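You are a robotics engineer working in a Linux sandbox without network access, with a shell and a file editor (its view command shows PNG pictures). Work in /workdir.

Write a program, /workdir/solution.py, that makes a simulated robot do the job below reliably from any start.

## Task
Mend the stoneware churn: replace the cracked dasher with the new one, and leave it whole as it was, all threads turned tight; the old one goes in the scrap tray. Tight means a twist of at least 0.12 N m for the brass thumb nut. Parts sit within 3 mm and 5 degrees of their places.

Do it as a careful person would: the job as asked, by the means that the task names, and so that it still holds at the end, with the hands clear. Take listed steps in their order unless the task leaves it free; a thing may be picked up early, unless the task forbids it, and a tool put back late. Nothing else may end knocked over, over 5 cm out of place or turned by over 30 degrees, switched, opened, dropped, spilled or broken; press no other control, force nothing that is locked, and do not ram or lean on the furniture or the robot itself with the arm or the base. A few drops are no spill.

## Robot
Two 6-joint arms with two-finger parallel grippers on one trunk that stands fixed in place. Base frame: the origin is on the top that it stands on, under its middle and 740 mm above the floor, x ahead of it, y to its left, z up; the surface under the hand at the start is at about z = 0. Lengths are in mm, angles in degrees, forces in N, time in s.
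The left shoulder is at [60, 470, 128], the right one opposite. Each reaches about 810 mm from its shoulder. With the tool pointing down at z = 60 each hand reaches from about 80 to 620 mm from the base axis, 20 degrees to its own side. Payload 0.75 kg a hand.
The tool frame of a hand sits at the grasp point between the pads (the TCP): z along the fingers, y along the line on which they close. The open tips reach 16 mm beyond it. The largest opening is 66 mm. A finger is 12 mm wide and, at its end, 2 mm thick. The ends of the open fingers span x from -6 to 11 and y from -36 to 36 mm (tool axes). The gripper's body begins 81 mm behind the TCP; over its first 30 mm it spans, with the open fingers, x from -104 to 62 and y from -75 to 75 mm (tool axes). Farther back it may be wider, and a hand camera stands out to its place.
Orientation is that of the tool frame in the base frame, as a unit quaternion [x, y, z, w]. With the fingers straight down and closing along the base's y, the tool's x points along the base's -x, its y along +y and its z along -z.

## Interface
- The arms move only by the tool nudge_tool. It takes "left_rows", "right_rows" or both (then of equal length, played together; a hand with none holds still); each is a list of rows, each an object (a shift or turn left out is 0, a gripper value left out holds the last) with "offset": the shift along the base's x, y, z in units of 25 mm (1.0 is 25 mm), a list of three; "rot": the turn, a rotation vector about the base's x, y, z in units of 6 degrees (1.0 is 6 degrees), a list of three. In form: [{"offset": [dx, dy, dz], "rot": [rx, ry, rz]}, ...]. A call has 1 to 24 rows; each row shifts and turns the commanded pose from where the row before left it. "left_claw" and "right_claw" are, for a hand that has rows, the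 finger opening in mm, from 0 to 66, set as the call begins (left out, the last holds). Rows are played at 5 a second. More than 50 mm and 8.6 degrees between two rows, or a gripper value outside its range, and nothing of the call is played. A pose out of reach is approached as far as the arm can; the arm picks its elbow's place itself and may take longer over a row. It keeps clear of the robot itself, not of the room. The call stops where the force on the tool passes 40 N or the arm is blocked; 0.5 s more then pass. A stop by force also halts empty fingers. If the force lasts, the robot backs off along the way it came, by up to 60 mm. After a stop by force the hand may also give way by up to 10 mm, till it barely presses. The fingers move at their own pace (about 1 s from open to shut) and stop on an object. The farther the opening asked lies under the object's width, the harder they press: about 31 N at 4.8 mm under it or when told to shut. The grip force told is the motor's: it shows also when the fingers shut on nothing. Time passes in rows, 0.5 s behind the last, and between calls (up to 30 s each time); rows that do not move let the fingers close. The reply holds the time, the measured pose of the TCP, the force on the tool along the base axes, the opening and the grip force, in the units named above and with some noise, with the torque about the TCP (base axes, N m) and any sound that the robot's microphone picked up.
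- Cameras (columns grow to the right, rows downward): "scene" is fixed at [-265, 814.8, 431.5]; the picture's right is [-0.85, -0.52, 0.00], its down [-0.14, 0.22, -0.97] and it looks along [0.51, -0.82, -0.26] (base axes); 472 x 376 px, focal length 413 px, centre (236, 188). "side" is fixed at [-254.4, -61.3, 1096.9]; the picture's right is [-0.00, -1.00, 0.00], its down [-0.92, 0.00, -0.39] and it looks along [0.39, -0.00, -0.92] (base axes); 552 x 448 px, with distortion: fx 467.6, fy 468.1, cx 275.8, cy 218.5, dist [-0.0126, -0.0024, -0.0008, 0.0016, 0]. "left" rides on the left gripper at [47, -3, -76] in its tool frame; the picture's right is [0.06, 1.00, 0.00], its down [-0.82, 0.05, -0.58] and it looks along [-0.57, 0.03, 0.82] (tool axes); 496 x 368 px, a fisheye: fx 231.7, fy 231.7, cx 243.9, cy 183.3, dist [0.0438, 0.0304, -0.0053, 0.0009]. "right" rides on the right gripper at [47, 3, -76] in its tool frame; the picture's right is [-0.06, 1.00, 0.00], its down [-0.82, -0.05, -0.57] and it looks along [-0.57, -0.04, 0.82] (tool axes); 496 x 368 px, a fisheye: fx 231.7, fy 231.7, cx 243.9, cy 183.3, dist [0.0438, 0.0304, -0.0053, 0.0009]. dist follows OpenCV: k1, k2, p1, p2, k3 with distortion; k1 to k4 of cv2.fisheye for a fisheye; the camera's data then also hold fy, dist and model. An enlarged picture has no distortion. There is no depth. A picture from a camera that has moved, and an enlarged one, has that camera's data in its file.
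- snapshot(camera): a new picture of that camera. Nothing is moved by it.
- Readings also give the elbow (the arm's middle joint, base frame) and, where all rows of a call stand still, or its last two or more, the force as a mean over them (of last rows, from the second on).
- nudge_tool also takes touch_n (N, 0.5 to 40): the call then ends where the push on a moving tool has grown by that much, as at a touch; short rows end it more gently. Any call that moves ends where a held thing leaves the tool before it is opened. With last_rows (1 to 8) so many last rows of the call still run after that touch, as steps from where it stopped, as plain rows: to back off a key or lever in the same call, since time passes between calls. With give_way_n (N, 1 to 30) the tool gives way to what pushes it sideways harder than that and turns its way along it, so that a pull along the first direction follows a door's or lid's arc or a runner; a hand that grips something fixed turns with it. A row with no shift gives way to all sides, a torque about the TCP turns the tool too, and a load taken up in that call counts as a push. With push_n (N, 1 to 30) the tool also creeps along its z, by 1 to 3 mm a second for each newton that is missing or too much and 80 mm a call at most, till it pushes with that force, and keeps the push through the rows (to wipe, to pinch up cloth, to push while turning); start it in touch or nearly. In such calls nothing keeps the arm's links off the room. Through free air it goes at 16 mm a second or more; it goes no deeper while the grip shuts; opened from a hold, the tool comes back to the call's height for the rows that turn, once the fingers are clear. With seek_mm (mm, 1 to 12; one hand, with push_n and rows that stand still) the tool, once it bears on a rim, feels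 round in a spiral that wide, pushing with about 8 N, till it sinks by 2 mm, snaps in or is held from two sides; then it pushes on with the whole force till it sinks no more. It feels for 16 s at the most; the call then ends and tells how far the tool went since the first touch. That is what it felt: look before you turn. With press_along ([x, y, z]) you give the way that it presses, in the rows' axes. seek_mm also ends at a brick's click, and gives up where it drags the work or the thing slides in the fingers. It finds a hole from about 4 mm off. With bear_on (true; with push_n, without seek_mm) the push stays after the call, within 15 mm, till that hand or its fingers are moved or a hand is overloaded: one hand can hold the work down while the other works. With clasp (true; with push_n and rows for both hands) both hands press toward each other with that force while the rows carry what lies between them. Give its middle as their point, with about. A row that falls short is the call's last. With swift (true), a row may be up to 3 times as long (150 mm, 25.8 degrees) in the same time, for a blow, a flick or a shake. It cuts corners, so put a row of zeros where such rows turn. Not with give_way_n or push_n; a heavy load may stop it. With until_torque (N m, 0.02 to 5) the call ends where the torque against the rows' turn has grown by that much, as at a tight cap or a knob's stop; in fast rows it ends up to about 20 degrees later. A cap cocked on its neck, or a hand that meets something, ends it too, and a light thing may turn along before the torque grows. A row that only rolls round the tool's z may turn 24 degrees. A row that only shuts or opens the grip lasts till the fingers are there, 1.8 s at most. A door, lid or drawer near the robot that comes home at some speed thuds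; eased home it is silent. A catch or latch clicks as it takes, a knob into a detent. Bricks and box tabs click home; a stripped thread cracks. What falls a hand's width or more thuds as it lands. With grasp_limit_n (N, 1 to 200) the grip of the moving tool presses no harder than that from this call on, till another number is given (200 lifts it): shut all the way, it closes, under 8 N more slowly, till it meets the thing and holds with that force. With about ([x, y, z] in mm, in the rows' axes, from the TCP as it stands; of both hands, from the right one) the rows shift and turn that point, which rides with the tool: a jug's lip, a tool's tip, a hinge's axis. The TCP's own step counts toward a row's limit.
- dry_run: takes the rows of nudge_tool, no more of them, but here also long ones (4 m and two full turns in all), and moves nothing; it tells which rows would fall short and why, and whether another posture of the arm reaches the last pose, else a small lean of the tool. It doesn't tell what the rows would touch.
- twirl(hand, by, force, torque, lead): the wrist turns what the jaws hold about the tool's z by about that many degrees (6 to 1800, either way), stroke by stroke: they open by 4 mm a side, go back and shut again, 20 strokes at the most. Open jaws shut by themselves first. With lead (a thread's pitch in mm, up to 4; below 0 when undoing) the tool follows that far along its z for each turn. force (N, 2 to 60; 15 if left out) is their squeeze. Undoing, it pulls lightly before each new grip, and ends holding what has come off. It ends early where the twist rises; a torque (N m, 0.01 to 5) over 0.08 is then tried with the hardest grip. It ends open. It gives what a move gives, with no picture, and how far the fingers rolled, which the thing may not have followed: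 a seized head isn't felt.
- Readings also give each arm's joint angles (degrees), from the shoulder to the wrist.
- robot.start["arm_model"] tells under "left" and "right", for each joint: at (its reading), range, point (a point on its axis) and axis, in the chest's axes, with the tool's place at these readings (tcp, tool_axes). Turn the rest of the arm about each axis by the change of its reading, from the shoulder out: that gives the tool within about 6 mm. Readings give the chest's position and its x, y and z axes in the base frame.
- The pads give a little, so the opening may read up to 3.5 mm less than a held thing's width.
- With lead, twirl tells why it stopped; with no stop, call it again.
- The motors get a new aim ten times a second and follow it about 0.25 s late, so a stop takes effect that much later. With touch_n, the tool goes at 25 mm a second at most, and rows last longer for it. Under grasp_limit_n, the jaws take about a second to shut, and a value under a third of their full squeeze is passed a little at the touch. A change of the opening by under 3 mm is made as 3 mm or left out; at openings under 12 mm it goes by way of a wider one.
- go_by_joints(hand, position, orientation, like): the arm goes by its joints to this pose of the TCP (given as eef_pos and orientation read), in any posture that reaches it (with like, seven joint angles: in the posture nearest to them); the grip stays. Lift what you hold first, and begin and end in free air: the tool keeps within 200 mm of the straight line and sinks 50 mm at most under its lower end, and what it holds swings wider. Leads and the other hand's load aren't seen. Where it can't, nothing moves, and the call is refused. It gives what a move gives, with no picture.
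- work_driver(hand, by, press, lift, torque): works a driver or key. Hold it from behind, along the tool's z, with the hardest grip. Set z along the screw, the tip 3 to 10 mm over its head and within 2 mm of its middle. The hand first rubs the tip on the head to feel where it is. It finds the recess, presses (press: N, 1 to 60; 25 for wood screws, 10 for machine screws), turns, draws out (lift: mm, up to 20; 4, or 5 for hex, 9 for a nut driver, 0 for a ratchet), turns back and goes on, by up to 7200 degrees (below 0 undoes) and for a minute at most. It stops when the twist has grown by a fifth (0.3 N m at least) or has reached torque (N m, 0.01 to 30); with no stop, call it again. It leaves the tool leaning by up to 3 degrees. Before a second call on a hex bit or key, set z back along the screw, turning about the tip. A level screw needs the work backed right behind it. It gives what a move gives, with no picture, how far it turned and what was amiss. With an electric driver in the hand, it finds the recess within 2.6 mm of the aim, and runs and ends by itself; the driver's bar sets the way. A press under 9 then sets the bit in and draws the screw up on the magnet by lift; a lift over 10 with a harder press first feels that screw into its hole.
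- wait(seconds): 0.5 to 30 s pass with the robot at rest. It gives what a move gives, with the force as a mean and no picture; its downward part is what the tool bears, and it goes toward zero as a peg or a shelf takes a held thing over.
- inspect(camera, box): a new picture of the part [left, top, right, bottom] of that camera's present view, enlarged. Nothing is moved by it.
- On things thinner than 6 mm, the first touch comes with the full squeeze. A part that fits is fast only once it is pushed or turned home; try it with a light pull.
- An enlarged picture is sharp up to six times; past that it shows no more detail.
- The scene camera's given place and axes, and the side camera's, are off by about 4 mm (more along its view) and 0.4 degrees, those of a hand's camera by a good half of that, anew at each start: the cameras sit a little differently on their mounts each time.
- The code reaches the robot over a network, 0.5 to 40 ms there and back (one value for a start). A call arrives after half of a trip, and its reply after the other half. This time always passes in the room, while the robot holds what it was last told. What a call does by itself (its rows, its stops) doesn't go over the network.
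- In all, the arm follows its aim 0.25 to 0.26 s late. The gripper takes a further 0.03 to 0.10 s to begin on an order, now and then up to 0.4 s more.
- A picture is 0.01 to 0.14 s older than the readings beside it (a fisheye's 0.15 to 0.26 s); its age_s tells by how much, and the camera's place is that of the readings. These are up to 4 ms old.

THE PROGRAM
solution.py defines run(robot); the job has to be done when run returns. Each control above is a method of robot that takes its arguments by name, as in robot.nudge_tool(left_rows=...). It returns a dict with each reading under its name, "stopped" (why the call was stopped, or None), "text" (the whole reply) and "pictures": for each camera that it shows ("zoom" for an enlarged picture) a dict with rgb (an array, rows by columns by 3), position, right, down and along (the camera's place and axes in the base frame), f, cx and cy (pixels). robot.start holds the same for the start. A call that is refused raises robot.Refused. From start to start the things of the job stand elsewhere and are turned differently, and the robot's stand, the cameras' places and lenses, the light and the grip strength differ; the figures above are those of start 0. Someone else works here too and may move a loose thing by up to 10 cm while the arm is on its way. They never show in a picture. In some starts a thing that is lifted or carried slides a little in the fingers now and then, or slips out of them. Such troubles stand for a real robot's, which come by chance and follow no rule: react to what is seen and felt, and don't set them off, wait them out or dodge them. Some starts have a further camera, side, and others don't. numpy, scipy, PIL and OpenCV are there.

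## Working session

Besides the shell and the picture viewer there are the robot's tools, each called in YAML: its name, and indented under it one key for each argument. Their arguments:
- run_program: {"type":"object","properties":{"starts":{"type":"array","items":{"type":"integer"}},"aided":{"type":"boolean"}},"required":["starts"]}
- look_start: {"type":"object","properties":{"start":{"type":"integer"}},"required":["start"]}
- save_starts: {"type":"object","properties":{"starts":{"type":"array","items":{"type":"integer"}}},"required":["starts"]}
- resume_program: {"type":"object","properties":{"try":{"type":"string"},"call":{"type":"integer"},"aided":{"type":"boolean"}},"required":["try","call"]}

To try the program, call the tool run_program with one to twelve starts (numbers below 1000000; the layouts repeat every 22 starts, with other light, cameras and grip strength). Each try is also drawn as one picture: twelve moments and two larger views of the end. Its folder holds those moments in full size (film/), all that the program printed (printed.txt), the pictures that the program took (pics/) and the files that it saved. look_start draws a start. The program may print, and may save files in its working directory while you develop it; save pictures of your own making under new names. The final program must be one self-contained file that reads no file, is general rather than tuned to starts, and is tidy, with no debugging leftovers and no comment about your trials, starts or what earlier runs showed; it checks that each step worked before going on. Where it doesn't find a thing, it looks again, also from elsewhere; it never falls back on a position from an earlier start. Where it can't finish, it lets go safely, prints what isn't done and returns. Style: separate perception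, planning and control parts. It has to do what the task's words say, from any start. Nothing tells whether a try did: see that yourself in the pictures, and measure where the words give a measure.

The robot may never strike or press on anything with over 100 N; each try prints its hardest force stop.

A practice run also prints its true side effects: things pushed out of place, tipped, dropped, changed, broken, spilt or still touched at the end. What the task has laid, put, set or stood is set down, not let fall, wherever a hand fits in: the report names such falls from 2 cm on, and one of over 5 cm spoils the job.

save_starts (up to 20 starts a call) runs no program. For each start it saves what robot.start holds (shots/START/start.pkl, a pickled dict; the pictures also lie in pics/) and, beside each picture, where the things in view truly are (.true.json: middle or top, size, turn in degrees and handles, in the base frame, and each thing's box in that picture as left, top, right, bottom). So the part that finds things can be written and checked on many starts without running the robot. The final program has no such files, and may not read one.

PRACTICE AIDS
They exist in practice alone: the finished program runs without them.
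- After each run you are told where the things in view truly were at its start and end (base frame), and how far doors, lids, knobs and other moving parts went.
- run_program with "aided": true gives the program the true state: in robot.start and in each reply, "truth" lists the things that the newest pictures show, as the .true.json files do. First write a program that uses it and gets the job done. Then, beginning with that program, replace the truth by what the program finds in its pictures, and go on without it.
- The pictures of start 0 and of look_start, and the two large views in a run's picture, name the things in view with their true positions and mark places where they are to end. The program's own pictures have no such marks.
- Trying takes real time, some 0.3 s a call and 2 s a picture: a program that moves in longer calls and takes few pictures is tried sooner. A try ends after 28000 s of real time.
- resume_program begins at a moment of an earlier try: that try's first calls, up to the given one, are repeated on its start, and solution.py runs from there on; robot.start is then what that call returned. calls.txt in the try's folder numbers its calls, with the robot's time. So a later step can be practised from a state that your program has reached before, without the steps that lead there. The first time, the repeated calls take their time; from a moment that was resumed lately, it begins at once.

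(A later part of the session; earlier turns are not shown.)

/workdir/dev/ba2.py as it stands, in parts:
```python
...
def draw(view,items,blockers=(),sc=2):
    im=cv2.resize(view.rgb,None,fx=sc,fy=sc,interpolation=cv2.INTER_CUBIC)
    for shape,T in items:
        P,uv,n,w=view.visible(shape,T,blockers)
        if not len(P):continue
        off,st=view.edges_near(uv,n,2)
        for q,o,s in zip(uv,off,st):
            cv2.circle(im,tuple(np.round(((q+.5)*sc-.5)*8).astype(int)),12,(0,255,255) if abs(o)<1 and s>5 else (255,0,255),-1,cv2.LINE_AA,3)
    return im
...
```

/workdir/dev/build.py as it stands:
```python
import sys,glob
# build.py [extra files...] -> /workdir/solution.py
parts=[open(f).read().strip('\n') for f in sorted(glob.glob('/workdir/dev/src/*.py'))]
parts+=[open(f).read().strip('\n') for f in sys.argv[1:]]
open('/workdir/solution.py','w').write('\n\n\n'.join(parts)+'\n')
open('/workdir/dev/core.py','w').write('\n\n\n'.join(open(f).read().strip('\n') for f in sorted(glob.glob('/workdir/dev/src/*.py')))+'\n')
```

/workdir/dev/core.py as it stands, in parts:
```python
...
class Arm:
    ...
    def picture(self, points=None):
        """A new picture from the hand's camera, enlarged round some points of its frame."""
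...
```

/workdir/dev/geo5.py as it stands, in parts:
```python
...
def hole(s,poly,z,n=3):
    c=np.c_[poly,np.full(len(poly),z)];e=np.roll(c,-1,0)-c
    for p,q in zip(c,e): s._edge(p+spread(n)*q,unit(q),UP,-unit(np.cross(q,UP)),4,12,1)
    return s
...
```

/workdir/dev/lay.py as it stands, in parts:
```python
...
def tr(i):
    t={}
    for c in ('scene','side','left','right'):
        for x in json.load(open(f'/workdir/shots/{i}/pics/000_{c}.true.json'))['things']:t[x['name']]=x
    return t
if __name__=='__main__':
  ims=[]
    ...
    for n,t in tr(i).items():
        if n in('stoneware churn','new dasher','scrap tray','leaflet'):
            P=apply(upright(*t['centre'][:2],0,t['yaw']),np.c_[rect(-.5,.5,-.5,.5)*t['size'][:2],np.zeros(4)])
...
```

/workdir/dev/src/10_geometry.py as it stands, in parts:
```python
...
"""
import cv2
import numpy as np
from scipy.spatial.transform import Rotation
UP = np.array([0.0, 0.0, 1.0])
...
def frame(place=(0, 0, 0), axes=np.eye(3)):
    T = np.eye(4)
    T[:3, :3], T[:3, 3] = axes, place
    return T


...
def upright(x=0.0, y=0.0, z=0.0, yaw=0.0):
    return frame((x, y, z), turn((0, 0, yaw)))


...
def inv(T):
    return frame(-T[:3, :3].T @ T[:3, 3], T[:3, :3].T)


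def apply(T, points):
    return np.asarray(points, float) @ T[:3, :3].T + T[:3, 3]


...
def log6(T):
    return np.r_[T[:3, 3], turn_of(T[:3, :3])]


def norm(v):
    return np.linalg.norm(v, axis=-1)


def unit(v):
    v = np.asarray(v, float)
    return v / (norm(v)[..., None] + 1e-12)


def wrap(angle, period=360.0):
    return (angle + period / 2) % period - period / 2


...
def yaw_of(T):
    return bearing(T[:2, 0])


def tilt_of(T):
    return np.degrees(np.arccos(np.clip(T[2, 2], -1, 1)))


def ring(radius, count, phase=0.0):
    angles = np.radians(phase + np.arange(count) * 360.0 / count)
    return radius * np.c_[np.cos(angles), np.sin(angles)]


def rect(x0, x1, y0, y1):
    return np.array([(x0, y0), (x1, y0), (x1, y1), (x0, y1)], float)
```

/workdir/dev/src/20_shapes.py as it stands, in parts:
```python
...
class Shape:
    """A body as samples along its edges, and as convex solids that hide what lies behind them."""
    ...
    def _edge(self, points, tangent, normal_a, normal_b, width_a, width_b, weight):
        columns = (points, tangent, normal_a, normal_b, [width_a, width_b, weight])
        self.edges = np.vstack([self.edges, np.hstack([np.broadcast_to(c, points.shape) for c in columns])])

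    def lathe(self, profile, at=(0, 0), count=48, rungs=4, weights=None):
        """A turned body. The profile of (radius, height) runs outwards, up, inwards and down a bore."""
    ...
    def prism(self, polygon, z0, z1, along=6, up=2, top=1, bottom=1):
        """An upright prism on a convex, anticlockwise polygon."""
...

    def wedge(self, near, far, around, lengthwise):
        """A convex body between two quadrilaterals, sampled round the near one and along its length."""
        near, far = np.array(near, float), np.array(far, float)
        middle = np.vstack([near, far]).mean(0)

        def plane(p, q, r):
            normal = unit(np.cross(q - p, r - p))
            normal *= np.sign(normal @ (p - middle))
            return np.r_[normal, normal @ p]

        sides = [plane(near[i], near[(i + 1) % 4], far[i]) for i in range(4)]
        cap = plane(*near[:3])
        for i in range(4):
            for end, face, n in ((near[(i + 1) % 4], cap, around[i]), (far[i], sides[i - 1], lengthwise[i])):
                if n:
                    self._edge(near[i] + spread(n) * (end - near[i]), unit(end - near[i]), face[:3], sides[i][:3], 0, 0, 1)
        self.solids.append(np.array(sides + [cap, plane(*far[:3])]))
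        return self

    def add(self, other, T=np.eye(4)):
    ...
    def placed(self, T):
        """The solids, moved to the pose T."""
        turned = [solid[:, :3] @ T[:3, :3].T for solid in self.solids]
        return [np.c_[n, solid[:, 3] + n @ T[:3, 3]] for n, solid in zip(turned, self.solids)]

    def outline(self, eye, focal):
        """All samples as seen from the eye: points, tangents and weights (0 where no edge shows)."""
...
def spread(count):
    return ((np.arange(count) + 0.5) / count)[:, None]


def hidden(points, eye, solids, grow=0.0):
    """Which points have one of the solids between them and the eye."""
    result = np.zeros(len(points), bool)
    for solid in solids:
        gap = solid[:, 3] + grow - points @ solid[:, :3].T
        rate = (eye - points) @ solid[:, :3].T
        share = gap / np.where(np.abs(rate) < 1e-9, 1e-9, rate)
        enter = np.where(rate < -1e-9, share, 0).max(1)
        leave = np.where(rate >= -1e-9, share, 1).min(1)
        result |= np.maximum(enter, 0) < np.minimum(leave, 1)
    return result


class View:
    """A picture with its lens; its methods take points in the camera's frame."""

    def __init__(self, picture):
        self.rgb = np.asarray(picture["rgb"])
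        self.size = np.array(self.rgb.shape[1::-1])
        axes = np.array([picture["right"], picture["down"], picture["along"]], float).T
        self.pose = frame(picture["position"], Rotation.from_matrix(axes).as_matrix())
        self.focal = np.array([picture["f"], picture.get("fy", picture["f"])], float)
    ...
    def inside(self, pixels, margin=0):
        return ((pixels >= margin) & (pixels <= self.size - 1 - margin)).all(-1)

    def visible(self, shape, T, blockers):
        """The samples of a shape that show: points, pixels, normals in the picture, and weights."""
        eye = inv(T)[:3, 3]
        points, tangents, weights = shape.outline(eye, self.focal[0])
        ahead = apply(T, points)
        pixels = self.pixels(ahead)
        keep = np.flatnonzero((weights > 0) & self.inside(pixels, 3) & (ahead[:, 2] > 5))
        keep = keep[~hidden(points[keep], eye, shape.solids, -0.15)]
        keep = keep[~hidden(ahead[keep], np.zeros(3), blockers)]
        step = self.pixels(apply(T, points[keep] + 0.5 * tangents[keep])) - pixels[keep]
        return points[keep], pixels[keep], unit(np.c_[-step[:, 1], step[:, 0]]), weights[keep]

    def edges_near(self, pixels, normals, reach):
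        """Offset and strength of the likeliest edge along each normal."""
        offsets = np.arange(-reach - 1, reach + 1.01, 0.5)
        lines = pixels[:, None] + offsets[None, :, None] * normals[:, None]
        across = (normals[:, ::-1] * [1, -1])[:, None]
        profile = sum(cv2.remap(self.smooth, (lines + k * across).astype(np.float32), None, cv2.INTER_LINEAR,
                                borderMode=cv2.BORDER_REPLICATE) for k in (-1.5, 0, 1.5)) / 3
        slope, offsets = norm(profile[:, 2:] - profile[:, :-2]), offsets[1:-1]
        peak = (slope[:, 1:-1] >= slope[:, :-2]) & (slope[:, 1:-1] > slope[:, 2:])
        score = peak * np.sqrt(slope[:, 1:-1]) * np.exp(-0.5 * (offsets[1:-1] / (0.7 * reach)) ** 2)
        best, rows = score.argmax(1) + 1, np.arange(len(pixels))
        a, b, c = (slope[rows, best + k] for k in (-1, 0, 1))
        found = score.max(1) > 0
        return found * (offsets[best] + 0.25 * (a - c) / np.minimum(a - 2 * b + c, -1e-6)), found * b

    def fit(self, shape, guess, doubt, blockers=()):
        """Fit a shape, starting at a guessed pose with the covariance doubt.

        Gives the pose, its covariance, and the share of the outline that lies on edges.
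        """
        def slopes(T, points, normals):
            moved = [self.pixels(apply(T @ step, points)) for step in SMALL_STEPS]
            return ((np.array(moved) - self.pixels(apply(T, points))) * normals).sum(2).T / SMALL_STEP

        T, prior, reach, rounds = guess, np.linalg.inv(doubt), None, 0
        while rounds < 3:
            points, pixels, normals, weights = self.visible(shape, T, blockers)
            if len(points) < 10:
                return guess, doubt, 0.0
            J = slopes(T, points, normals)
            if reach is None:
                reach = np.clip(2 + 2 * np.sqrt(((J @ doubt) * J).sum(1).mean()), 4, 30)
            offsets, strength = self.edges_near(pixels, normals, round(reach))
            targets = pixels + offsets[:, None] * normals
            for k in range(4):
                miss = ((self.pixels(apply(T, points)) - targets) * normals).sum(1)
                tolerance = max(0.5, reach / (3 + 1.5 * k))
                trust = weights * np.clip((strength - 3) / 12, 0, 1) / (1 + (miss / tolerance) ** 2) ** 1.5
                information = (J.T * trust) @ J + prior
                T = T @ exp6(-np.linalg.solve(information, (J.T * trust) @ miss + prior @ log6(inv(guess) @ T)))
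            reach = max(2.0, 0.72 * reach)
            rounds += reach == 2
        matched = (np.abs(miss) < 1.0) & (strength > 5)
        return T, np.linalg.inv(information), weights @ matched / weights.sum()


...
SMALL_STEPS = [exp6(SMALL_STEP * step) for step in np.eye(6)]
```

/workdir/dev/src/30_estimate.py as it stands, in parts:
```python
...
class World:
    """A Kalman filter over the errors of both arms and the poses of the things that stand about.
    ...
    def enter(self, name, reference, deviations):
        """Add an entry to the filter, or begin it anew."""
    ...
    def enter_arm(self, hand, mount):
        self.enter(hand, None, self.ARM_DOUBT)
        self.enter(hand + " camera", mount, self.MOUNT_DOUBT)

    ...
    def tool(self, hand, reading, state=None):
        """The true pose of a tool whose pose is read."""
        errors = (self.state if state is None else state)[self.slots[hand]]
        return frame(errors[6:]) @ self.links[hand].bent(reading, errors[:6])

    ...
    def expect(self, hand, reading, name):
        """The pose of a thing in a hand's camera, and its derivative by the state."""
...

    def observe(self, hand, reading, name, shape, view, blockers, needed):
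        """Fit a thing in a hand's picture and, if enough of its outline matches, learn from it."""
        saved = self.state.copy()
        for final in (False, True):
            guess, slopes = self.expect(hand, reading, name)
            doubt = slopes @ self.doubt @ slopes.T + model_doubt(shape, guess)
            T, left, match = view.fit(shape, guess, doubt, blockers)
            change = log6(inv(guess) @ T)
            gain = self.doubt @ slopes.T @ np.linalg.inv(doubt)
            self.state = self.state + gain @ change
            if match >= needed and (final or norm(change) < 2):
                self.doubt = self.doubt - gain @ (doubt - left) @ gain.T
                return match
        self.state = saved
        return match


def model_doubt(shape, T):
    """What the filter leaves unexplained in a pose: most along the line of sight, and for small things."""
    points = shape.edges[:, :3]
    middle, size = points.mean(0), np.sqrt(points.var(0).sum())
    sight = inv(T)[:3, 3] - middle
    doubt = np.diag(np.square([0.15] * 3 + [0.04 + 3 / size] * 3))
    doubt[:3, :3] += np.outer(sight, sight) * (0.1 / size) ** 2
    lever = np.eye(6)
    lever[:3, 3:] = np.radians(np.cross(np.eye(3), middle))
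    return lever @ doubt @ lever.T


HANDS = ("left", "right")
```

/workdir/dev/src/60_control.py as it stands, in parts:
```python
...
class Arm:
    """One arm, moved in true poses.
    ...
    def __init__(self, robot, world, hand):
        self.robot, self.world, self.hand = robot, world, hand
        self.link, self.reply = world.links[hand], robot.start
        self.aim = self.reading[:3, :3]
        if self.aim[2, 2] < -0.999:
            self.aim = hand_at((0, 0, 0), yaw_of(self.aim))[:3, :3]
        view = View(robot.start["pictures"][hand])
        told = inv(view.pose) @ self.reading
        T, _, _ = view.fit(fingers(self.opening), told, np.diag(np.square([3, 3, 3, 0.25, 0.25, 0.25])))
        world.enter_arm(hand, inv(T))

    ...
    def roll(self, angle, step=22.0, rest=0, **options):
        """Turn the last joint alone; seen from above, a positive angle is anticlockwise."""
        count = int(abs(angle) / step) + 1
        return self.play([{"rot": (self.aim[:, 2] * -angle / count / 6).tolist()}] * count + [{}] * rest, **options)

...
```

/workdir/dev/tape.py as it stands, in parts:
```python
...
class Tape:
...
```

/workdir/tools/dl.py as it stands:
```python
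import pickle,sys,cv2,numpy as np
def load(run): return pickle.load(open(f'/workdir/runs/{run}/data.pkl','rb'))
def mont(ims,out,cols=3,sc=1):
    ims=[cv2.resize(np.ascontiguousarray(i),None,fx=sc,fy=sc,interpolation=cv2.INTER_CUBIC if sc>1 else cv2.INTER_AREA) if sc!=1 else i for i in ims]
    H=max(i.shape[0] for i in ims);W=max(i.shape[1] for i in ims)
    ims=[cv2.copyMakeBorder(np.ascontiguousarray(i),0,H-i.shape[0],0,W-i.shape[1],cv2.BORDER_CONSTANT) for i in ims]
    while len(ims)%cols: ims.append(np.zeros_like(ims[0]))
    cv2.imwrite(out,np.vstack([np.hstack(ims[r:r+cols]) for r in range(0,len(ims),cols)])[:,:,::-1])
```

View /workdir/view/a.png

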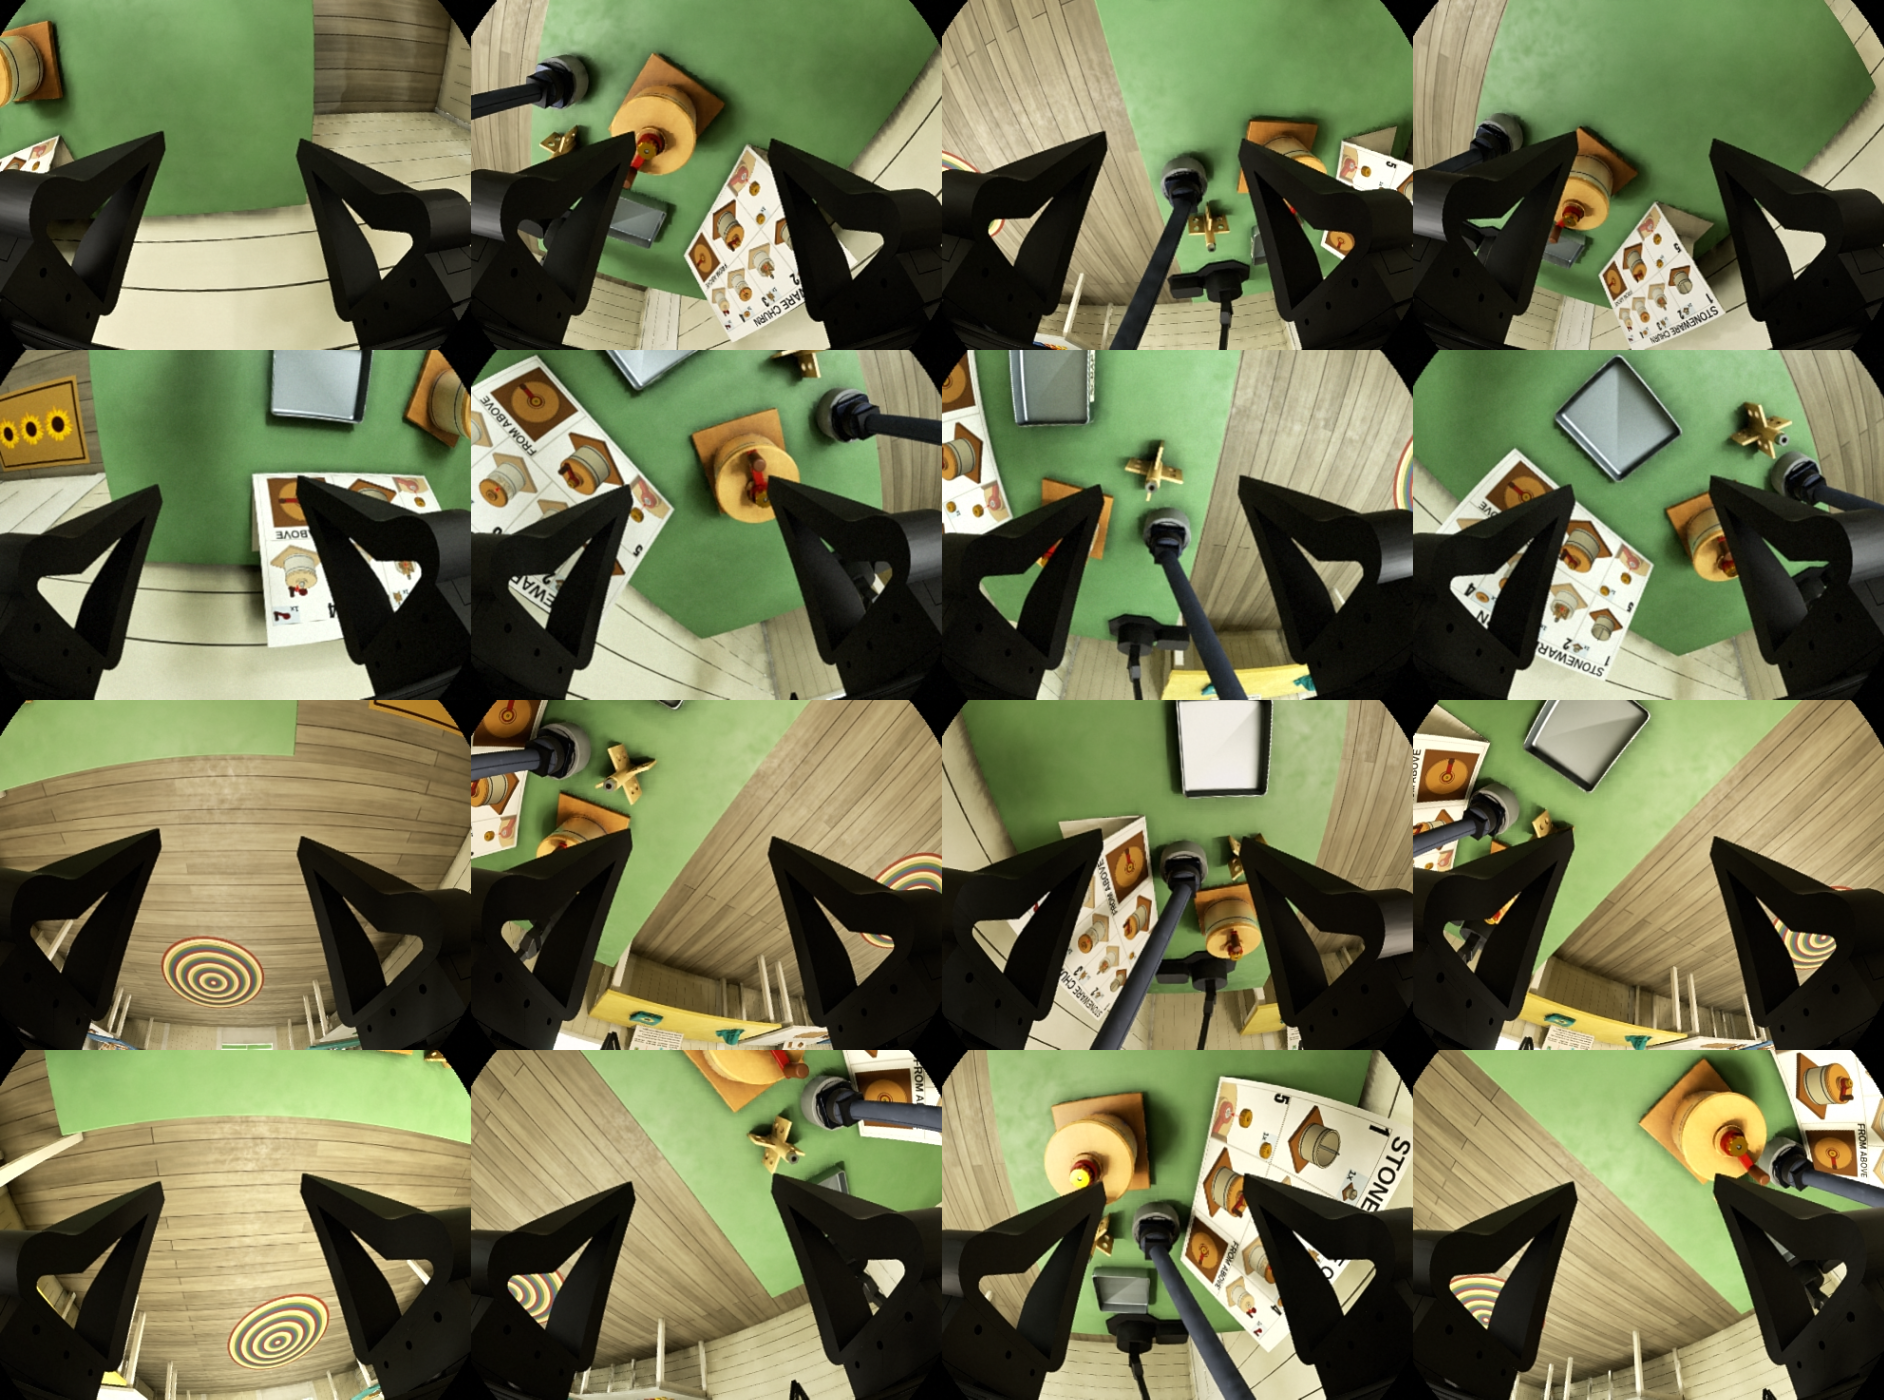

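```bash
cd /workdir/dev; python - <<'E'
p='src/20_shapes.py';s=open(p).read()
s=s.replace('''    def wedge(self,''','''    def hole(self, polygon, z, along=3):
        """The rim of a hole in a level face."""
        corners = np.c_[polygon, np.full(len(polygon), z)]
        for corner, side in zip(corners, np.roll(corners, -1, 0) - corners):
            self._edge(corner + spread(along) * side, unit(side), UP, unit(np.cross(UP, side)), 6, 12, 1)
        return self

    def wedge(self,''')
s=s.replace('''    def fit(self, shape, guess, doubt, blockers=()):
        """Fit a shape, starting at a guessed pose with the covariance doubt.

        Gives the pose, its covariance, and the share of the outline that lies on edges.
        """''','''    def colours(self):
        """For each kind of colour, a picture that is 1 where it shows, -1 where not, and 0 where it is black."""
        hue, saturation, value = cv2.split(cv2.cvtColor(self.smooth / 255, cv2.COLOR_RGB2HSV))
        green = (70 < hue) & (hue < 165) & (saturation > 0.22)
        masks = {"green": green, "not green": ~green, "grey": ~green & (saturation < 0.3),
                 "wood": (12 < hue) & (hue < 62) & (saturation > 0.45),
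                 "red": (np.abs(wrap(hue)) < 16) & (saturation > 0.5)}
        return {name: np.float32((2 * mask - 1) * (value > 0.1)) for name, mask in masks.items()}

    def fit(self, shape, guess, doubt, blockers=()):
        """Fit a shape, starting at a guessed pose with the covariance doubt."""''')
s=s.replace('''                return guess, doubt, 0.0
''','''                return Fit(guess, doubt, 0.0, 0.0)
''')
s=s.replace('''        return T, np.linalg.inv(information), weights @ matched / weights.sum()
''','''        whole = self.showing(shape, T)[2].sum()
        return Fit(T, np.linalg.inv(information), weights @ matched / weights.sum(), weights.sum() / whole)
''')
a=s.index('    def visible');b=s.index('    def edges_near')
s=s[:a]+'''    def showing(self, shape, T):
        """The samples that the shape itself doesn't hide: points, tangents and weights."""
        eye = inv(T)[:3, 3]
        points, tangents, weights = shape.outline(eye, self.focal[0])
        keep = np.flatnonzero(weights)
        keep = keep[~hidden(points[keep], eye, shape.solids, -0.15)]
        return points[keep], tangents[keep], weights[keep]

    def visible(self, shape, T, blockers):
        """The samples that the picture shows: points, pixels, normals in the picture, and weights."""
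        points, tangents, weights = self.showing(shape, T)
        ahead = apply(T, points)
        pixels = self.pixels(ahead)
        keep = np.flatnonzero(self.inside(pixels, 3) & (ahead[:, 2] > 5))
        keep = keep[~hidden(ahead[keep], np.zeros(3), blockers)]
        step = self.pixels(apply(T, points[keep] + 0.5 * tangents[keep])) - pixels[keep]
        return points[keep], pixels[keep], unit(np.c_[-step[:, 1], step[:, 0]]), weights[keep]

'''+s[b:]
s=s.replace('''class View:''','''class Fit(NamedTuple):
    pose: np.ndarray
    doubt: np.ndarray   # covariance of the pose
    match: float        # share of the visible outline that lies on edges
    seen: float         # share of the outline that is visible


class View:''')
open(p,'w').write(s)
p='src/10_geometry.py';s=open(p).read()
s=s.replace('import cv2\n','from dataclasses import dataclass\nfrom typing import NamedTuple\n\nimport cv2\n')
s=s.replace('''def rect(''','''def hexagon(across_flats):
    return ring(across_flats / np.sqrt(3), 6, 30)


def at_height(points, z):
    return np.c_[points, np.full(len(points), z)]


def covariance(*deviations):
    return np.diag(np.square(np.hstack(deviations).astype(float)))


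def rect(''')
open(p,'w').write(s)
p='src/60_control.py';s=open(p).read()
s=s.replace('''        T, _, _ = view.fit(fingers(self.opening), told, np.diag(np.square([3, 3, 3, 0.25, 0.25, 0.25])))
        world.enter_arm(hand, inv(T))''','''        fit = view.fit(fingers(self.opening), told, covariance([3] * 3, [0.25] * 3))
        world.enter_arm(hand, inv(fit.pose))''')
open(p,'w').write(s)
E
cat > src/25_parts.py <<'E'
# ============================================================================
# Perception: what the things look like. Each has its origin on its axis, at its foot.
# ============================================================================

def fingers(opening):
    shape = Shape()
    for side in (-1, 1):
        inner, root = opening / 2, opening / 2 + 3.5
        tip = [(x, side * y, 16) for x, y in rect(-1.85, 8.2, inner, inner + 1.6)]
        knuckle = [(x, side * y, -20) for x, y in rect(-14.8, 15.2, root, root + 14.4)]
        shape.wedge(tip, knuckle, [6, 1, 6, 0], [16, 0, 16, 0])
    return shape


def finger_shadow(opening):
    """The fingers with a margin, as things that hide others."""
    shape = Shape()
    for side in (-1, 1):
        inner = opening / 2 - 1.5
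        tip = [(x, side * y, 17.5) for x, y in rect(-3.5, 9.5, inner, inner + 5)]
        shape.wedge(tip, [(x, side * y, -60) for x, y in rect(-31, 25, inner, inner + 38)])
        shape.prism(rect(-25, 22, *sorted(side * (inner + np.array([22, 75])))), -75, -38, along=0, up=0)
    return shape


def crock_shape():
    """The board, the crock and the rod in it."""
    shape = Shape().lathe([(0, 15), (65.3, 15), (65.3, 105), (63.5, 106), (58, 106), (57, 105), (57, 25)],
                          count=60, rungs=0, weights=[0, 1, 1, 1, 1])
    shape.solids = []
    for k in range(12):
        shape.add(Shape().prism(rect(57.5, 62.5, -15.4, 15.4), 15, 104.5, along=0, up=0), upright(yaw=30 * k))
    shape.prism(rect(-90, 90, -80, 80), 0, 15.1, along=16, up=0, bottom=0)
    return shape.lathe([(0, 30), (4, 30), (4, 141.5)], rungs=6)


def stud_shape():
    return (Shape().lathe([(0, -12), (4, -12), (4, -0.4), (3, 0)], count=12, weights=[1, 0])
            .lathe([(0, 0), (3, 0), (3, 10), (2.1, 11), (0, 11)], count=12, rungs=6, weights=[0, 1, 1]))


def dasher_head():
    return Shape().prism(hexagon(17), 99, 111, along=5, bottom=0).lathe([(9, 111), (4.5, 111), (4.5, 100)], count=16)


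def dasher_shape():
    shape = dasher_head().lathe([(0, 0), (10, 0), (10, 99), (8, 99)], count=24, rungs=8, weights=[0, 1])
    for k in range(4):
        shape.add(Shape().prism(rect(10, 50, -2.5, 2.5), 0, 60, along=[6, 1, 6, 0], up=[0, 6, 6, 0]), upright(yaw=90 * k))
    return shape


def lid_shape():
    return (Shape().lathe([(0, 6), (66, 6), (66, 14.9), (62.9, 17.9), (23, 17.9)], count=72, rungs=0)
            .lathe([(30, 17.9), (23, 17.9), (23, 27), (22, 28), (12, 28), (12, 0)], count=32, rungs=0, weights=[0.5, 1, 1, 1]))


def crank_shape():
    return (Shape().lathe([(0, 0), (17, 0), (17, 12), (8, 12)], count=36, rungs=3).hole(hexagon(18), 12)
            .prism(rect(14, 65.5, -6.7, 6.7), 0.8, 7.2, along=[8, 2, 8, 0], up=0)
            .lathe([(0, 8.4), (8.9, 8.4), (8.9, 40), (7.4, 42), (0, 42)], at=(56, 0), count=16, rungs=5, weights=[0.5, 1, 1]))


def nut_shape():
    return (Shape().lathe([(0, 0), (13.1, 0), (13.1, 11)], count=24, rungs=2, weights=[0.3])
            .lathe([(12.5, 11), (12.5, 12), (3.35, 12), (3.35, 0)], count=32, rungs=0, weights=[1, 0.5]))


def tray_shape():
    shape = Shape()
    for k, (out, side) in enumerate([(85, 75), (75, 85)] * 2):
        wall = Shape().prism(rect(out - 3, out, -side, side), 2, 35, along=[0, 12, 0, 12], up=0, bottom=0.3)
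        shape.add(wall, upright(yaw=90 * k))
    return shape


def leaflet_shape():
    near, far = ([(x, -97, 0), (x, -1, 265), (x, 1, 265), (x, 97, 0)] for x in (-210, 210))
    return Shape().wedge(near, far, [16, 0, 16, 0], [30, 30, 0, 30]).wedge(far, near, [16, 0, 16, 0])


def robot_shape():
    """The mast, and the feet of both arms."""
    shape = Shape().lathe([(0, 0), (48, 0), (48, 70)], rungs=0)
    shape.wedge(at_height(rect(-35, 30, -28, 28), 60), at_height(rect(-230, -150, -28, 28), 600))
    for y in (-470, 470):
        shape.lathe([(0, 0), (105, 0), (105, 25)], at=(60, y), rungs=0).lathe([(0, 0), (65, 0), (65, 150)], at=(60, y), rungs=0)
        shape.prism(rect(-140, 60, y - 55, y + 55), 0, 80, along=0, up=0)
    return shape


def patch(outline, z, inner=0.0):
    """Points that fill an outline round the origin."""
    return at_height(np.vstack([outline * share for share in np.linspace(inner, 1, 4)]), z)


def border(x, y):
    """Points along a rectangle of these half sizes."""
    corners = rect(-x, x, -y, y)
    return np.vstack([a + spread(12) * (b - a) for a, b in zip(corners, np.roll(corners, -1, 0))])


@dataclass(eq=False)
class Kind:
    shape: Shape
    radius: float        # of the circle that covers it
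    height: float
    period: float        # the turn after which it looks about the same; 0 if round
    marks: list          # colours, and level patches of points where they show
    seat: float = 0.0    # height of its foot in the churn
    entry: float = 0.0   # height of its foot where it begins to go over what holds it there
    grip: float = 0.0    # height of the grasp point over its foot
    width: float = 0.0   # between the fingers
    opening: float = 0.0


def dasher_kind(colour):
    cross = np.vstack([ring(r, 4) for r in range(10, 50, 5)])
    marks = [(colour, at_height(cross, z)) for z in (10, 50)] + [(colour, patch(ring(6, 4), 85))]
    return Kind(dasher_shape(), 51, 111, 90, marks + [("green", at_height(ring(62, 24), 0))],
                seat=30, entry=153, grip=86, width=20, opening=42)


KINDS = {
    "churn": Kind(crock_shape(), 120, 153, 180, [
        ("wood", patch(border(85, 75), 15, 0.9)), ("not green", patch(ring(60, 24), 106)),
        ("green", at_height(border(100, 90), 0))]),
    "tray": Kind(tray_shape(), 113, 35, 180, [
        ("grey", patch(border(75, 65), 4)), ("not green", patch(border(80, 70), 35, 0.9)),
        ("green", at_height(border(95, 85), 0))]),
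    "leaflet": Kind(leaflet_shape(), 230, 265, 180, [
        *[("not green", at_height(border(203, 92 - 0.36 * z), z)) for z in (0, 80, 160, 240)],
        ("grey", patch(border(203, 50), 130, 0.9)), ("green", at_height(border(225, 112), 0))]),
    "new dasher": dasher_kind("wood"),
    "old dasher": dasher_kind("not green"),
    "lid": Kind(lid_shape(), 66, 28, 0, [("wood", patch(ring(60, 24), 18)), ("green", at_height(ring(76, 24), 0))],
                seat=100, entry=153, grip=36, width=46, opening=64),
    "crank": Kind(crank_shape(), 66, 42, 360, [
        ("red", patch(ring(14, 12), 12, 0.8)), ("red", at_height(np.c_[np.arange(20, 46, 3), np.zeros(9)], 7)),
        ("green", at_height(border(52, 26) + (25, 0), 0))], seat=129, entry=141, grip=18.5, width=34, opening=50),
    "nut": Kind(nut_shape(), 14, 12, 0, [("wood", patch(ring(9, 8), 12, 0.5)), ("green", at_height(ring(24, 16), 0))],
                seat=142, entry=153, grip=21.5, width=26, opening=40),
    "stud": Kind(stud_shape(), 4, 11, 0, [], seat=142),
}
ROBOT = robot_shape()
E
python - <<'E'
p='/workdir/dev/src/20_shapes.py';s=open(p).read()
s=s.replace("def wedge(self, near, far, around, lengthwise):","def wedge(self, near, far, around=(0,) * 4, lengthwise=(0,) * 4):")
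open(p,'w').write(s)
p='/workdir/dev/src/30_estimate.py';s=open(p).read()
a=s.index('    def observe');b=s.index('def model_doubt')
s=s[:a]+'''    def loosen(self, name, deviations):
        slot = self.slots[name][:len(deviations)]
        self.doubt[slot, slot] += np.square(deviations)

    def learn(self, sight, name, shape, fit):
        """Take in a fit that was made with a loose guess."""
        guess, slopes = self.expect(sight.hand, sight.reading, name)
        gain = self.doubt @ slopes.T @ np.linalg.inv(slopes @ self.doubt @ slopes.T + fit.doubt + model_doubt(shape, guess))
        self.state = self.state + gain @ log6(inv(guess) @ fit.pose)

    def observe(self, sight, name, shape, blockers):
        """Fit a thing where it is expected and, if its outline matches, learn from it."""
        saved = self.state.copy()
        for final in (False, True):
            guess, slopes = self.expect(sight.hand, sight.reading, name)
            doubt = slopes @ self.doubt @ slopes.T + model_doubt(shape, guess)
            fit = sight.view.fit(shape, guess, doubt, blockers)
            change = log6(inv(guess) @ fit.pose)
            gain = self.doubt @ slopes.T @ np.linalg.inv(doubt)
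            self.state = self.state + gain @ change
            if fit.good and (final or norm(change) < 2):
                self.doubt = self.doubt - gain @ (doubt - fit.doubt) @ gain.T
                return fit
        self.state = saved
        return fit


'''+s[b:]
s=s.replace("np.diag(np.square([0.15] * 3 + [0.04 + 3 / size] * 3))","covariance([0.15] * 3, [0.04 + 3 / size] * 3)")
open(p,'w').write(s)
p='/workdir/dev/src/20_shapes.py';s=open(p).read()
s=s.replace('''    seen: float         # share of the outline that is visible
''','''    seen: float         # share of the outline that is visible

    @property
    def good(self):
        return self.match > 0.62 and self.seen > 0.25
''')
open(p,'w').write(s)
E
cat > src/40_scene.py <<'E'
# ============================================================================
# Perception: finding the things, and keeping track of them
# ============================================================================

CELL = 5.0
GRID = np.stack(np.meshgrid(np.arange(-400, 720, CELL), np.arange(-750, 755, CELL), indexing="ij"), -1)


class Sight(NamedTuple):
    """A picture from a hand's camera, with the readings of that hand."""
    hand: str
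    reading: np.ndarray
    opening: float
    view: View


class Scene:
    """Where all things are. A thing stands on the table, and is in the filter, or rides on the churn or in a hand."""

    def __init__(self, world):
        self.world = world
        self.standing = []
        self.riding = {}    # name: carrier, and pose on it
        self.readings = {}  # the newest of each hand

    def pose(self, name):
        if name in HANDS:
            return self.world.tool(name, self.readings[name])
        if name in self.riding:
            carrier, offset = self.riding[name]
            return self.pose(carrier) @ offset
        return self.world.pose(name)

    def carrier(self, name):
        return self.riding.get(name, (None,))[0]

    def names(self):
        return self.standing + list(self.riding)

    def forget(self, name):
        self.riding.pop(name, None)
        self.standing = [other for other in self.standing if other != name]

    def stand(self, name, T, doubt):
        """Note a thing as standing level at about this pose."""
        self.forget(name)
        self.standing.append(name)
        spin = doubt if KINDS[name].period else 0.01
        self.world.enter(name, upright(*T[:3, 3], yaw_of(T)), [doubt, doubt, 0.2, 0.1, 0.1, spin])

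    def ride(self, name, carrier, offset):
        self.forget(name)
        self.riding[name] = (carrier, offset)

    def shape(self, name, without=()):
        """The shape of a thing with those that ride on it."""
        shape = Shape().add(KINDS[name].shape)
        for other, (carrier, offset) in self.riding.items():
            if carrier == name and other not in without:
                shape.add(KINDS[other].shape, offset)
        return shape

    def camera(self, sight):
        return self.world.camera(sight.hand, sight.reading)

    def blockers(self, sight, name):
        """What may hide a thing and its riders, in the camera's frame."""
        to_camera = inv(self.camera(sight))
        solids = finger_shadow(sight.opening).placed(inv(self.world.pose(sight.hand + " camera"))) + ROBOT.placed(to_camera)
        for other in self.names():
            if name not in (other, self.carrier(other)):
                solids += KINDS[other].shape.placed(to_camera @ self.pose(other))
        return solids

    def observe(self, sight, name, without=()):
        """Check a standing thing in a picture; this also refines its pose and the errors of the arm."""
        return self.world.observe(sight, name, self.shape(name, without), self.blockers(sight, name))

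    def evidence(self, sight, colours, colour, z):
        """A map of the table that tells where a colour shows at this height."""
        points = apply(inv(self.camera(sight)), np.dstack([GRID, np.full(GRID.shape[:2], z)]))
        pixels = np.where(points[..., 2:] > 0, sight.view.pixels(points), -9)
        return cv2.remap(colours[colour], pixels.astype(np.float32), None, cv2.INTER_LINEAR)

    def bare_table(self, sights):
        """For each cell of the map, how far it lies from anything that wasn't seen as bare table."""
        green = np.max([self.evidence(sight, sight.view.colours(), "green", 0) for sight in sights], 0)
        return CELL * cv2.distanceTransform(np.uint8(green > 0.5), cv2.DIST_L2, 5)

    def propose(self, sights, name, count):
        """The standing poses at which the colours of the pictures speak most for a thing."""
        kind, colours = KINDS[name], [sight.view.colours() for sight in sights]
        layers = []
        for colour, points in kind.marks:
            maps = np.array([self.evidence(*pair, colour, points[0, 2]) for pair in zip(sights, colours)])
            seen_green = 2 * np.maximum(maps.max(0), 0)
            layers.append(seen_green if colour == "green" else maps.sum(0) / np.maximum(np.abs(maps).sum(0), 1))
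        yaws = np.arange(0, max(kind.period, 1), 5 if name == "leaflet" else 10)
        scores = np.zeros((len(yaws), *GRID.shape[:2]), np.float32)
        half = int(kind.radius / CELL) + 8
        for score, yaw in zip(scores, yaws):
            for layer, (_, points) in zip(layers, kind.marks):
                kernel = np.zeros((2 * half + 1,) * 2, np.float32)
                cells = np.round(apply(upright(yaw=yaw), points)[:, :2] / CELL).astype(int) + half
                np.add.at(kernel, tuple(cells.T), 1 / len(points))
                score += cv2.filter2D(layer, -1, kernel, borderType=cv2.BORDER_CONSTANT)
        for other in self.standing:
            if other != name:
                scores[:, norm(GRID - self.pose(other)[:2, 3]) < min(0.7 * KINDS[other].radius, 90)] = -9
        poses = []
        for _ in range(count):
            k, i, j = np.unravel_index(scores.argmax(), scores.shape)
            if scores[k, i, j] < 0.35 * (len(layers) + 1):
                break
            poses.append(upright(*GRID[i, j], 0, yaws[k]))
            similar = np.abs(wrap(yaws - yaws[k], max(kind.period, 1))) < 30
            scores[similar[:, None, None] & (norm(GRID - GRID[i, j]) < 0.4 * kind.radius + 10)] = -9
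        return poses

    def detect(self, sight, name):
        """The best fit of a thing anywhere in one picture, or None."""
        shape, blockers, fits = self.shape(name), self.blockers(sight, name), []
        for T in self.propose([sight], name, 3):
            for yaw in (0, 90) if name.endswith("dasher") else (0,):
                fit = Fit(inv(self.camera(sight)) @ T @ upright(yaw=yaw), None, 0, 0)
                spin = 6 if KINDS[name].period else 0.01
                for share in (1, 0.5):
                    fit = sight.view.fit(shape, fit.pose, covariance(6, 6, 6, 2, 2, spin) * share ** 2, blockers)
                fits.append(fit)
        fits = [fit for fit in fits if fit.good and fit.seen > 0.5 and tilt_of(self.camera(sight) @ fit.pose) < 12]
        return max(fits, key=merit, default=None)

    def find(self, sights, name):
        """Search the pictures for a thing, wherever it stands, and note its pose."""
        found = [(self.detect(sight, name), sight) for sight in sights]
        found = sorted([pair for pair in found if pair[0]], key=lambda pair: -merit(pair[0]))
        if not found:
            return False
        T = self.camera(found[0][1]) @ found[0][0].pose
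        self.stand(name, upright(*T[:2, 3], 0, yaw_of(T)), 50)
        for fit, sight in found:
            expected = inv(self.camera(sight)) @ self.pose(name)
            if norm(expected[:3, 3] - fit.pose[:3, 3]) < 70:
                fit = fit._replace(pose=nearest_turn(fit.pose, expected, KINDS[name].period))
                self.world.learn(sight, name, self.shape(name), fit)
                self.observe(sight, name)
        return True


def merit(fit):
    return (fit.match - 0.5) * fit.seen


def nearest_turn(T, like, period):
    """Of the poses that look the same as T, the one most like another."""
    yaw = yaw_of(inv(T) @ like)
    return T @ upright(yaw=yaw - wrap(yaw, period) if period else yaw)
E
python build.py; cat > t_find.py <<'E'
import sys,time,glob
from ba2 import *
from lay import tr
from tape_lib import *
def setup(run):
    tp=Tape(None,run);d=load(run)
    w=World(tp.start);arms={h:Arm(tp,w,h) for h in HANDS}
    sights=[Sight(r['hand'],r['reading'],r['op'],View(r['pic'])) for r in d]
    return w,Scene(w),sights
TN={'churn':'stoneware churn','tray':'scrap tray','new dasher':'new dasher','leaflet':'leaflet'}
if __name__=='__main__':
  runs=sorted(glob.glob('/workdir/runs/01[23]_start*'),key=lambda r:int(r.split('start')[1]))
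  for run in runs:
    run=run.split('/')[-1];i=int(run.split('start')[1])
    if sys.argv[1:] and str(i) not in sys.argv[1:]:continue
    w,sc,sights=setup(run);t=tr(i);t0=time.time()
    for n in('stud','lid','nut'):sc.ride(n,'churn',upright(z=KINDS[n].seat))
    o=''
    for n in('churn','tray','new dasher'):
        if n=='churn': sc.stand(n,upright(2000,0),1)
        ok=sc.find(sights,n);g=t.get(TN[n])
        o+=' | %s %s %s'%(n,np.round(np.r_[sc.pose(n)[:2,3]-g['centre'][:2],wrap(yaw_of(sc.pose(n))-g['yaw'],180)],1) if ok else 'NONE',''.join('%d'%min(9,f.match*10) if f.seen>.25 else '.' for f in [sc.observe(s,n) for s in sights]) if ok else '')
    print(i,'%.1fs'%(time.time()-t0),o,flush=True)
E
sed '/^_run=run/,$d' tape.py > tape_lib.py; sed -i '1i import cv2,numpy as np' tape_lib.py; python t_find.py 0 9 17
```

```text
0 20.8s  | churn [ 1.3 -2.2 -0.2] ...88.8. | tray [ 5.2 -0.6  1.1] ...7..88 | new dasher [ 3.2 -2.3  0.4] 948.88..
9 20.3s  | churn [-2.7  1.7  1.3] 548.68.4 | tray [-19.    0.9  11.1] .33.4253 | new dasher [-22.2 -12.6 -85. ] ..54.466Traceback (most recent call last):
  File "/workdir/dev/t_find.py", line 22, in <module>
    o+=' | %s %s %s'%(n,np.round(np.r_[sc.pose(n)[:2,3]-g['centre'][:2],wrap(yaw_of(sc.pose(n))-g['yaw'],180)],1) if ok else 'NONE',''.join('%d'%min(9,f.match*10) if f.seen>.25 else '.' for f in [sc.observe(s,n) for s in sights]) if ok else '')
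                                                        ~^^^^^^^^^^
TypeError: 'NoneType' object is not subscriptable
```

```bash
cd /workdir/dev; python - <<'E'
p='src/20_shapes.py';s=open(p).read()
a=s.index('    result = np.zeros(len(points), bool)');b=s.index('class Fit')
s=s[:a]+'''    if not solids:
        return np.zeros(len(points), bool)
    planes, first = np.vstack(solids), np.cumsum([0] + [len(solid) for solid in solids[:-1]])
    near = np.float32(planes[:, 3] + grow - planes[:, :3] @ eye)[:, None]
    far = np.float32(planes[:, 3:] + grow - planes[:, :3] @ points.T)
    share = far / (far - near + 1e-9)
    enter = np.maximum.reduceat(np.where(far < 0, np.where(near < 0, 2, share), 0), first)
    leave = np.minimum.reduceat(np.where(near < 0, share, 1), first)
    return (enter < leave).any(0)


'''+s[b:]
a=s.index('    def visible');b=s.index('    def edges_near')
s=s[:a]+'''    def visible(self, shape, T, blockers):
        """The samples that the picture shows: points, tangents and weights, and their share of the outline."""
        points, tangents, weights = self.showing(shape, T)
        ahead = apply(T, points)
        keep = np.flatnonzero(self.inside(self.pixels(ahead), 3) & (ahead[:, 2] > 5))
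        keep = keep[~hidden(ahead[keep], np.zeros(3), blockers)]
        return points[keep], tangents[keep], weights[keep], weights[keep].sum() / weights.sum()

    def project(self, T, points, tangents):
        """Pixels of samples, and the normals of their edges in the picture."""
        pixels = self.pixels(apply(T, points))
        step = self.pixels(apply(T, points + 0.5 * tangents)) - pixels
        return pixels, unit(np.c_[-step[:, 1], step[:, 0]])

'''+s[b:]
s=s.replace('''            points, pixels, normals, weights = self.visible(shape, T, blockers)
            if len(points) < 10:
                return Fit(guess, doubt, 0.0, 0.0)
''','''            if reach is None or rounds == 1:
                points, tangents, weights, seen = self.visible(shape, T, blockers)
                if len(points) < 10 or seen < 0.1:
                    return Fit(guess, doubt, 0.0, 0.0)
            pixels, normals = self.project(T, points, tangents)
''')
s=s.replace('''        whole = self.showing(shape, T)[2].sum()
''','').replace("weights.sum() / whole)","seen)")
s=s.replace("moved = [self.pixels(apply(T @ step, points)) for step in SMALL_STEPS]\n            return ((np.array(moved) - self.pixels(apply(T, points))) * normals)","moved = self.pixels(np.array([apply(T @ step, points) for step in SMALL_STEPS]))\n            return ((moved - self.pixels(apply(T, points))) * normals)")
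open(p,'w').write(s)
for p in('ba2.py','xlib.py'):
    s=open(p).read()
    s=s.replace('''        P,uv,n,w=view.visible(shape,T,blockers)
        if not len(P):continue
''','''        P,tg,w,_=view.visible(shape,T,blockers)
        if not len(P):continue
        uv,n=view.project(T,P,tg)
''');open(p,'w').write(s)
p='t_find.py';s=open(p).read()
s=s.replace("if ok else 'NONE'","if ok and g else ok");open(p,'w').write(s)
E
python build.py; cat > t_det.py <<'E'
from t_find import *
run=sys.argv[1];w,sc,sights=setup(run);ims=[]
for n in('stud','lid','nut'):sc.ride(n,'churn',upright(z=KINDS[n].seat))
sc.stand('churn',upright(2000,0),1);sc.find(sights,'churn')
for s in sights:
    it=[]
    for n in sys.argv[2:]:
        t0=time.time();P=sc.propose([s],n,3);t1=time.time();f=sc.detect(s,n)
        print(n,'%.2f %.2f'%(t1-t0,time.time()-t1),[log6(T)[[0,1,5]].round().tolist() for T in P],f and (log6(sc.camera(s)@f.pose).round(),round(f.match,2),round(f.seen,2)))
        if f:it.append((sc.shape(n),f.pose))
    ims.append(draw(s.view,it,sc.blockers(s,'churn')[:4]))
mont(ims,'/workdir/view/a.png',3,.65)
E
python t_det.py 012_start9 tray "new dasher" churn
```

```text
tray 0.45 0.54 [[490.0, -200.0, 100.0], [500.0, -205.0, 10.0], [480.0, -135.0, 100.0]] None
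new dasher 0.31 0.54 [[190.0, 90.0, 0.0], [265.0, 75.0, 70.0], [270.0, 70.0, 30.0]] None
churn 0.45 0.61 [[225.0, 80.0, 90.0], [230.0, 80.0, 170.0], [220.0, 10.0, 80.0]] None
tray 0.34 0.39 [[235.0, -290.0, 90.0], [225.0, -305.0, 0.0], [540.0, 275.0, 30.0]] (array([ 229., -298.,   -2.,    1.,   -1.,   94.]), np.float64(0.9), np.float64(0.63))
new dasher 0.23 0.37 [[225.0, -75.0, 0.0], [235.0, -75.0, 60.0], [235.0, -75.0, 30.0]] None
churn 0.31 0.49 [[225.0, -70.0, 20.0], [220.0, -70.0, 110.0], [235.0, -55.0, 140.0]] None
tray 0.36 0.45 [[-155.0, -180.0, 170.0], [-150.0, -195.0, 90.0], [235.0, -310.0, 0.0]] (array([ 230., -310.,    0.,   -0.,   -0.,    2.]), np.float64(0.74), np.float64(0.53))
new dasher 0.29 0.49 [[175.0, 85.0, 40.0], [270.0, 70.0, 40.0], [185.0, 90.0, 10.0]] None
churn 0.42 0.56 [[215.0, 15.0, 170.0], [215.0, 15.0, 80.0], [210.0, 25.0, 50.0]] (array([210.,   9.,   0.,  -0.,   0.,  80.]), np.float64(0.85), np.float64(0.83))
tray 0.42 0.52 [[-150.0, 240.0, 90.0], [-165.0, 230.0, 0.0], [-165.0, 295.0, 0.0]] None
new dasher 0.29 0.47 [[190.0, 100.0, 10.0], [200.0, 95.0, 40.0], [235.0, 90.0, 30.0]] None
churn 0.42 0.56 [[345.0, 60.0, 60.0], [360.0, 50.0, 160.0], [215.0, 30.0, 80.0]] None
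tray 0.43 0.52 [[-150.0, 135.0, 90.0], [-165.0, 80.0, 0.0], [-160.0, 80.0, 90.0]] None
new dasher 0.29 0.47 [[185.0, 90.0, 70.0], [190.0, 90.0, 10.0], [255.0, 80.0, 30.0]] None
churn 0.42 0.55 [[210.0, 25.0, 170.0], [215.0, 15.0, 80.0], [200.0, 15.0, 140.0]] (array([211.,   6.,  -1.,  -2.,   1.,  80.]), np.float64(0.83), np.float64(0.66))
tray 0.44 0.52 [[495.0, 670.0, 170.0], [470.0, 670.0, 90.0], [505.0, 660.0, 20.0]] None
new dasher 0.31 0.54 [[245.0, -70.0, 30.0], [465.0, -305.0, 50.0], [475.0, -315.0, 0.0]] None
churn 0.42 0.41 [[210.0, 5.0, 80.0], [205.0, -5.0, 170.0], [215.0, -5.0, 50.0]] (array([210.,   6.,   1.,  -1.,   1.,  80.]), np.float64(0.83), np.float64(0.68))
tray 0.32 0.40 [[-150.0, -275.0, 90.0], [-165.0, -285.0, 0.0], [-165.0, -225.0, 0.0]] None
new dasher 0.23 0.30 [[-355.0, 430.0, 0.0], [-355.0, 465.0, 0.0], [-355.0, 500.0, 0.0]] None
churn 0.33 0.39 [[205.0, 10.0, 80.0], [210.0, 5.0, 170.0], [125.0, 440.0, 80.0]] None
tray 0.33 0.41 [[240.0, -290.0, 90.0], [230.0, -280.0, 0.0], [-160.0, -100.0, 90.0]] (array([ 236., -290.,  -11.,    0.,   -0.,   93.]), np.float64(0.73), np.float64(1.0))
new dasher 0.23 0.38 [[35.0, -150.0, 0.0], [225.0, -75.0, 0.0], [465.0, -325.0, 40.0]] (array([  32., -145.,   -3.,    1.,    0.,   -5.]), np.float64(0.64), np.float64(1.0))
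churn 0.33 0.40 [[205.0, 5.0, 80.0], [195.0, -5.0, 170.0], [210.0, -15.0, 30.0]] None
```

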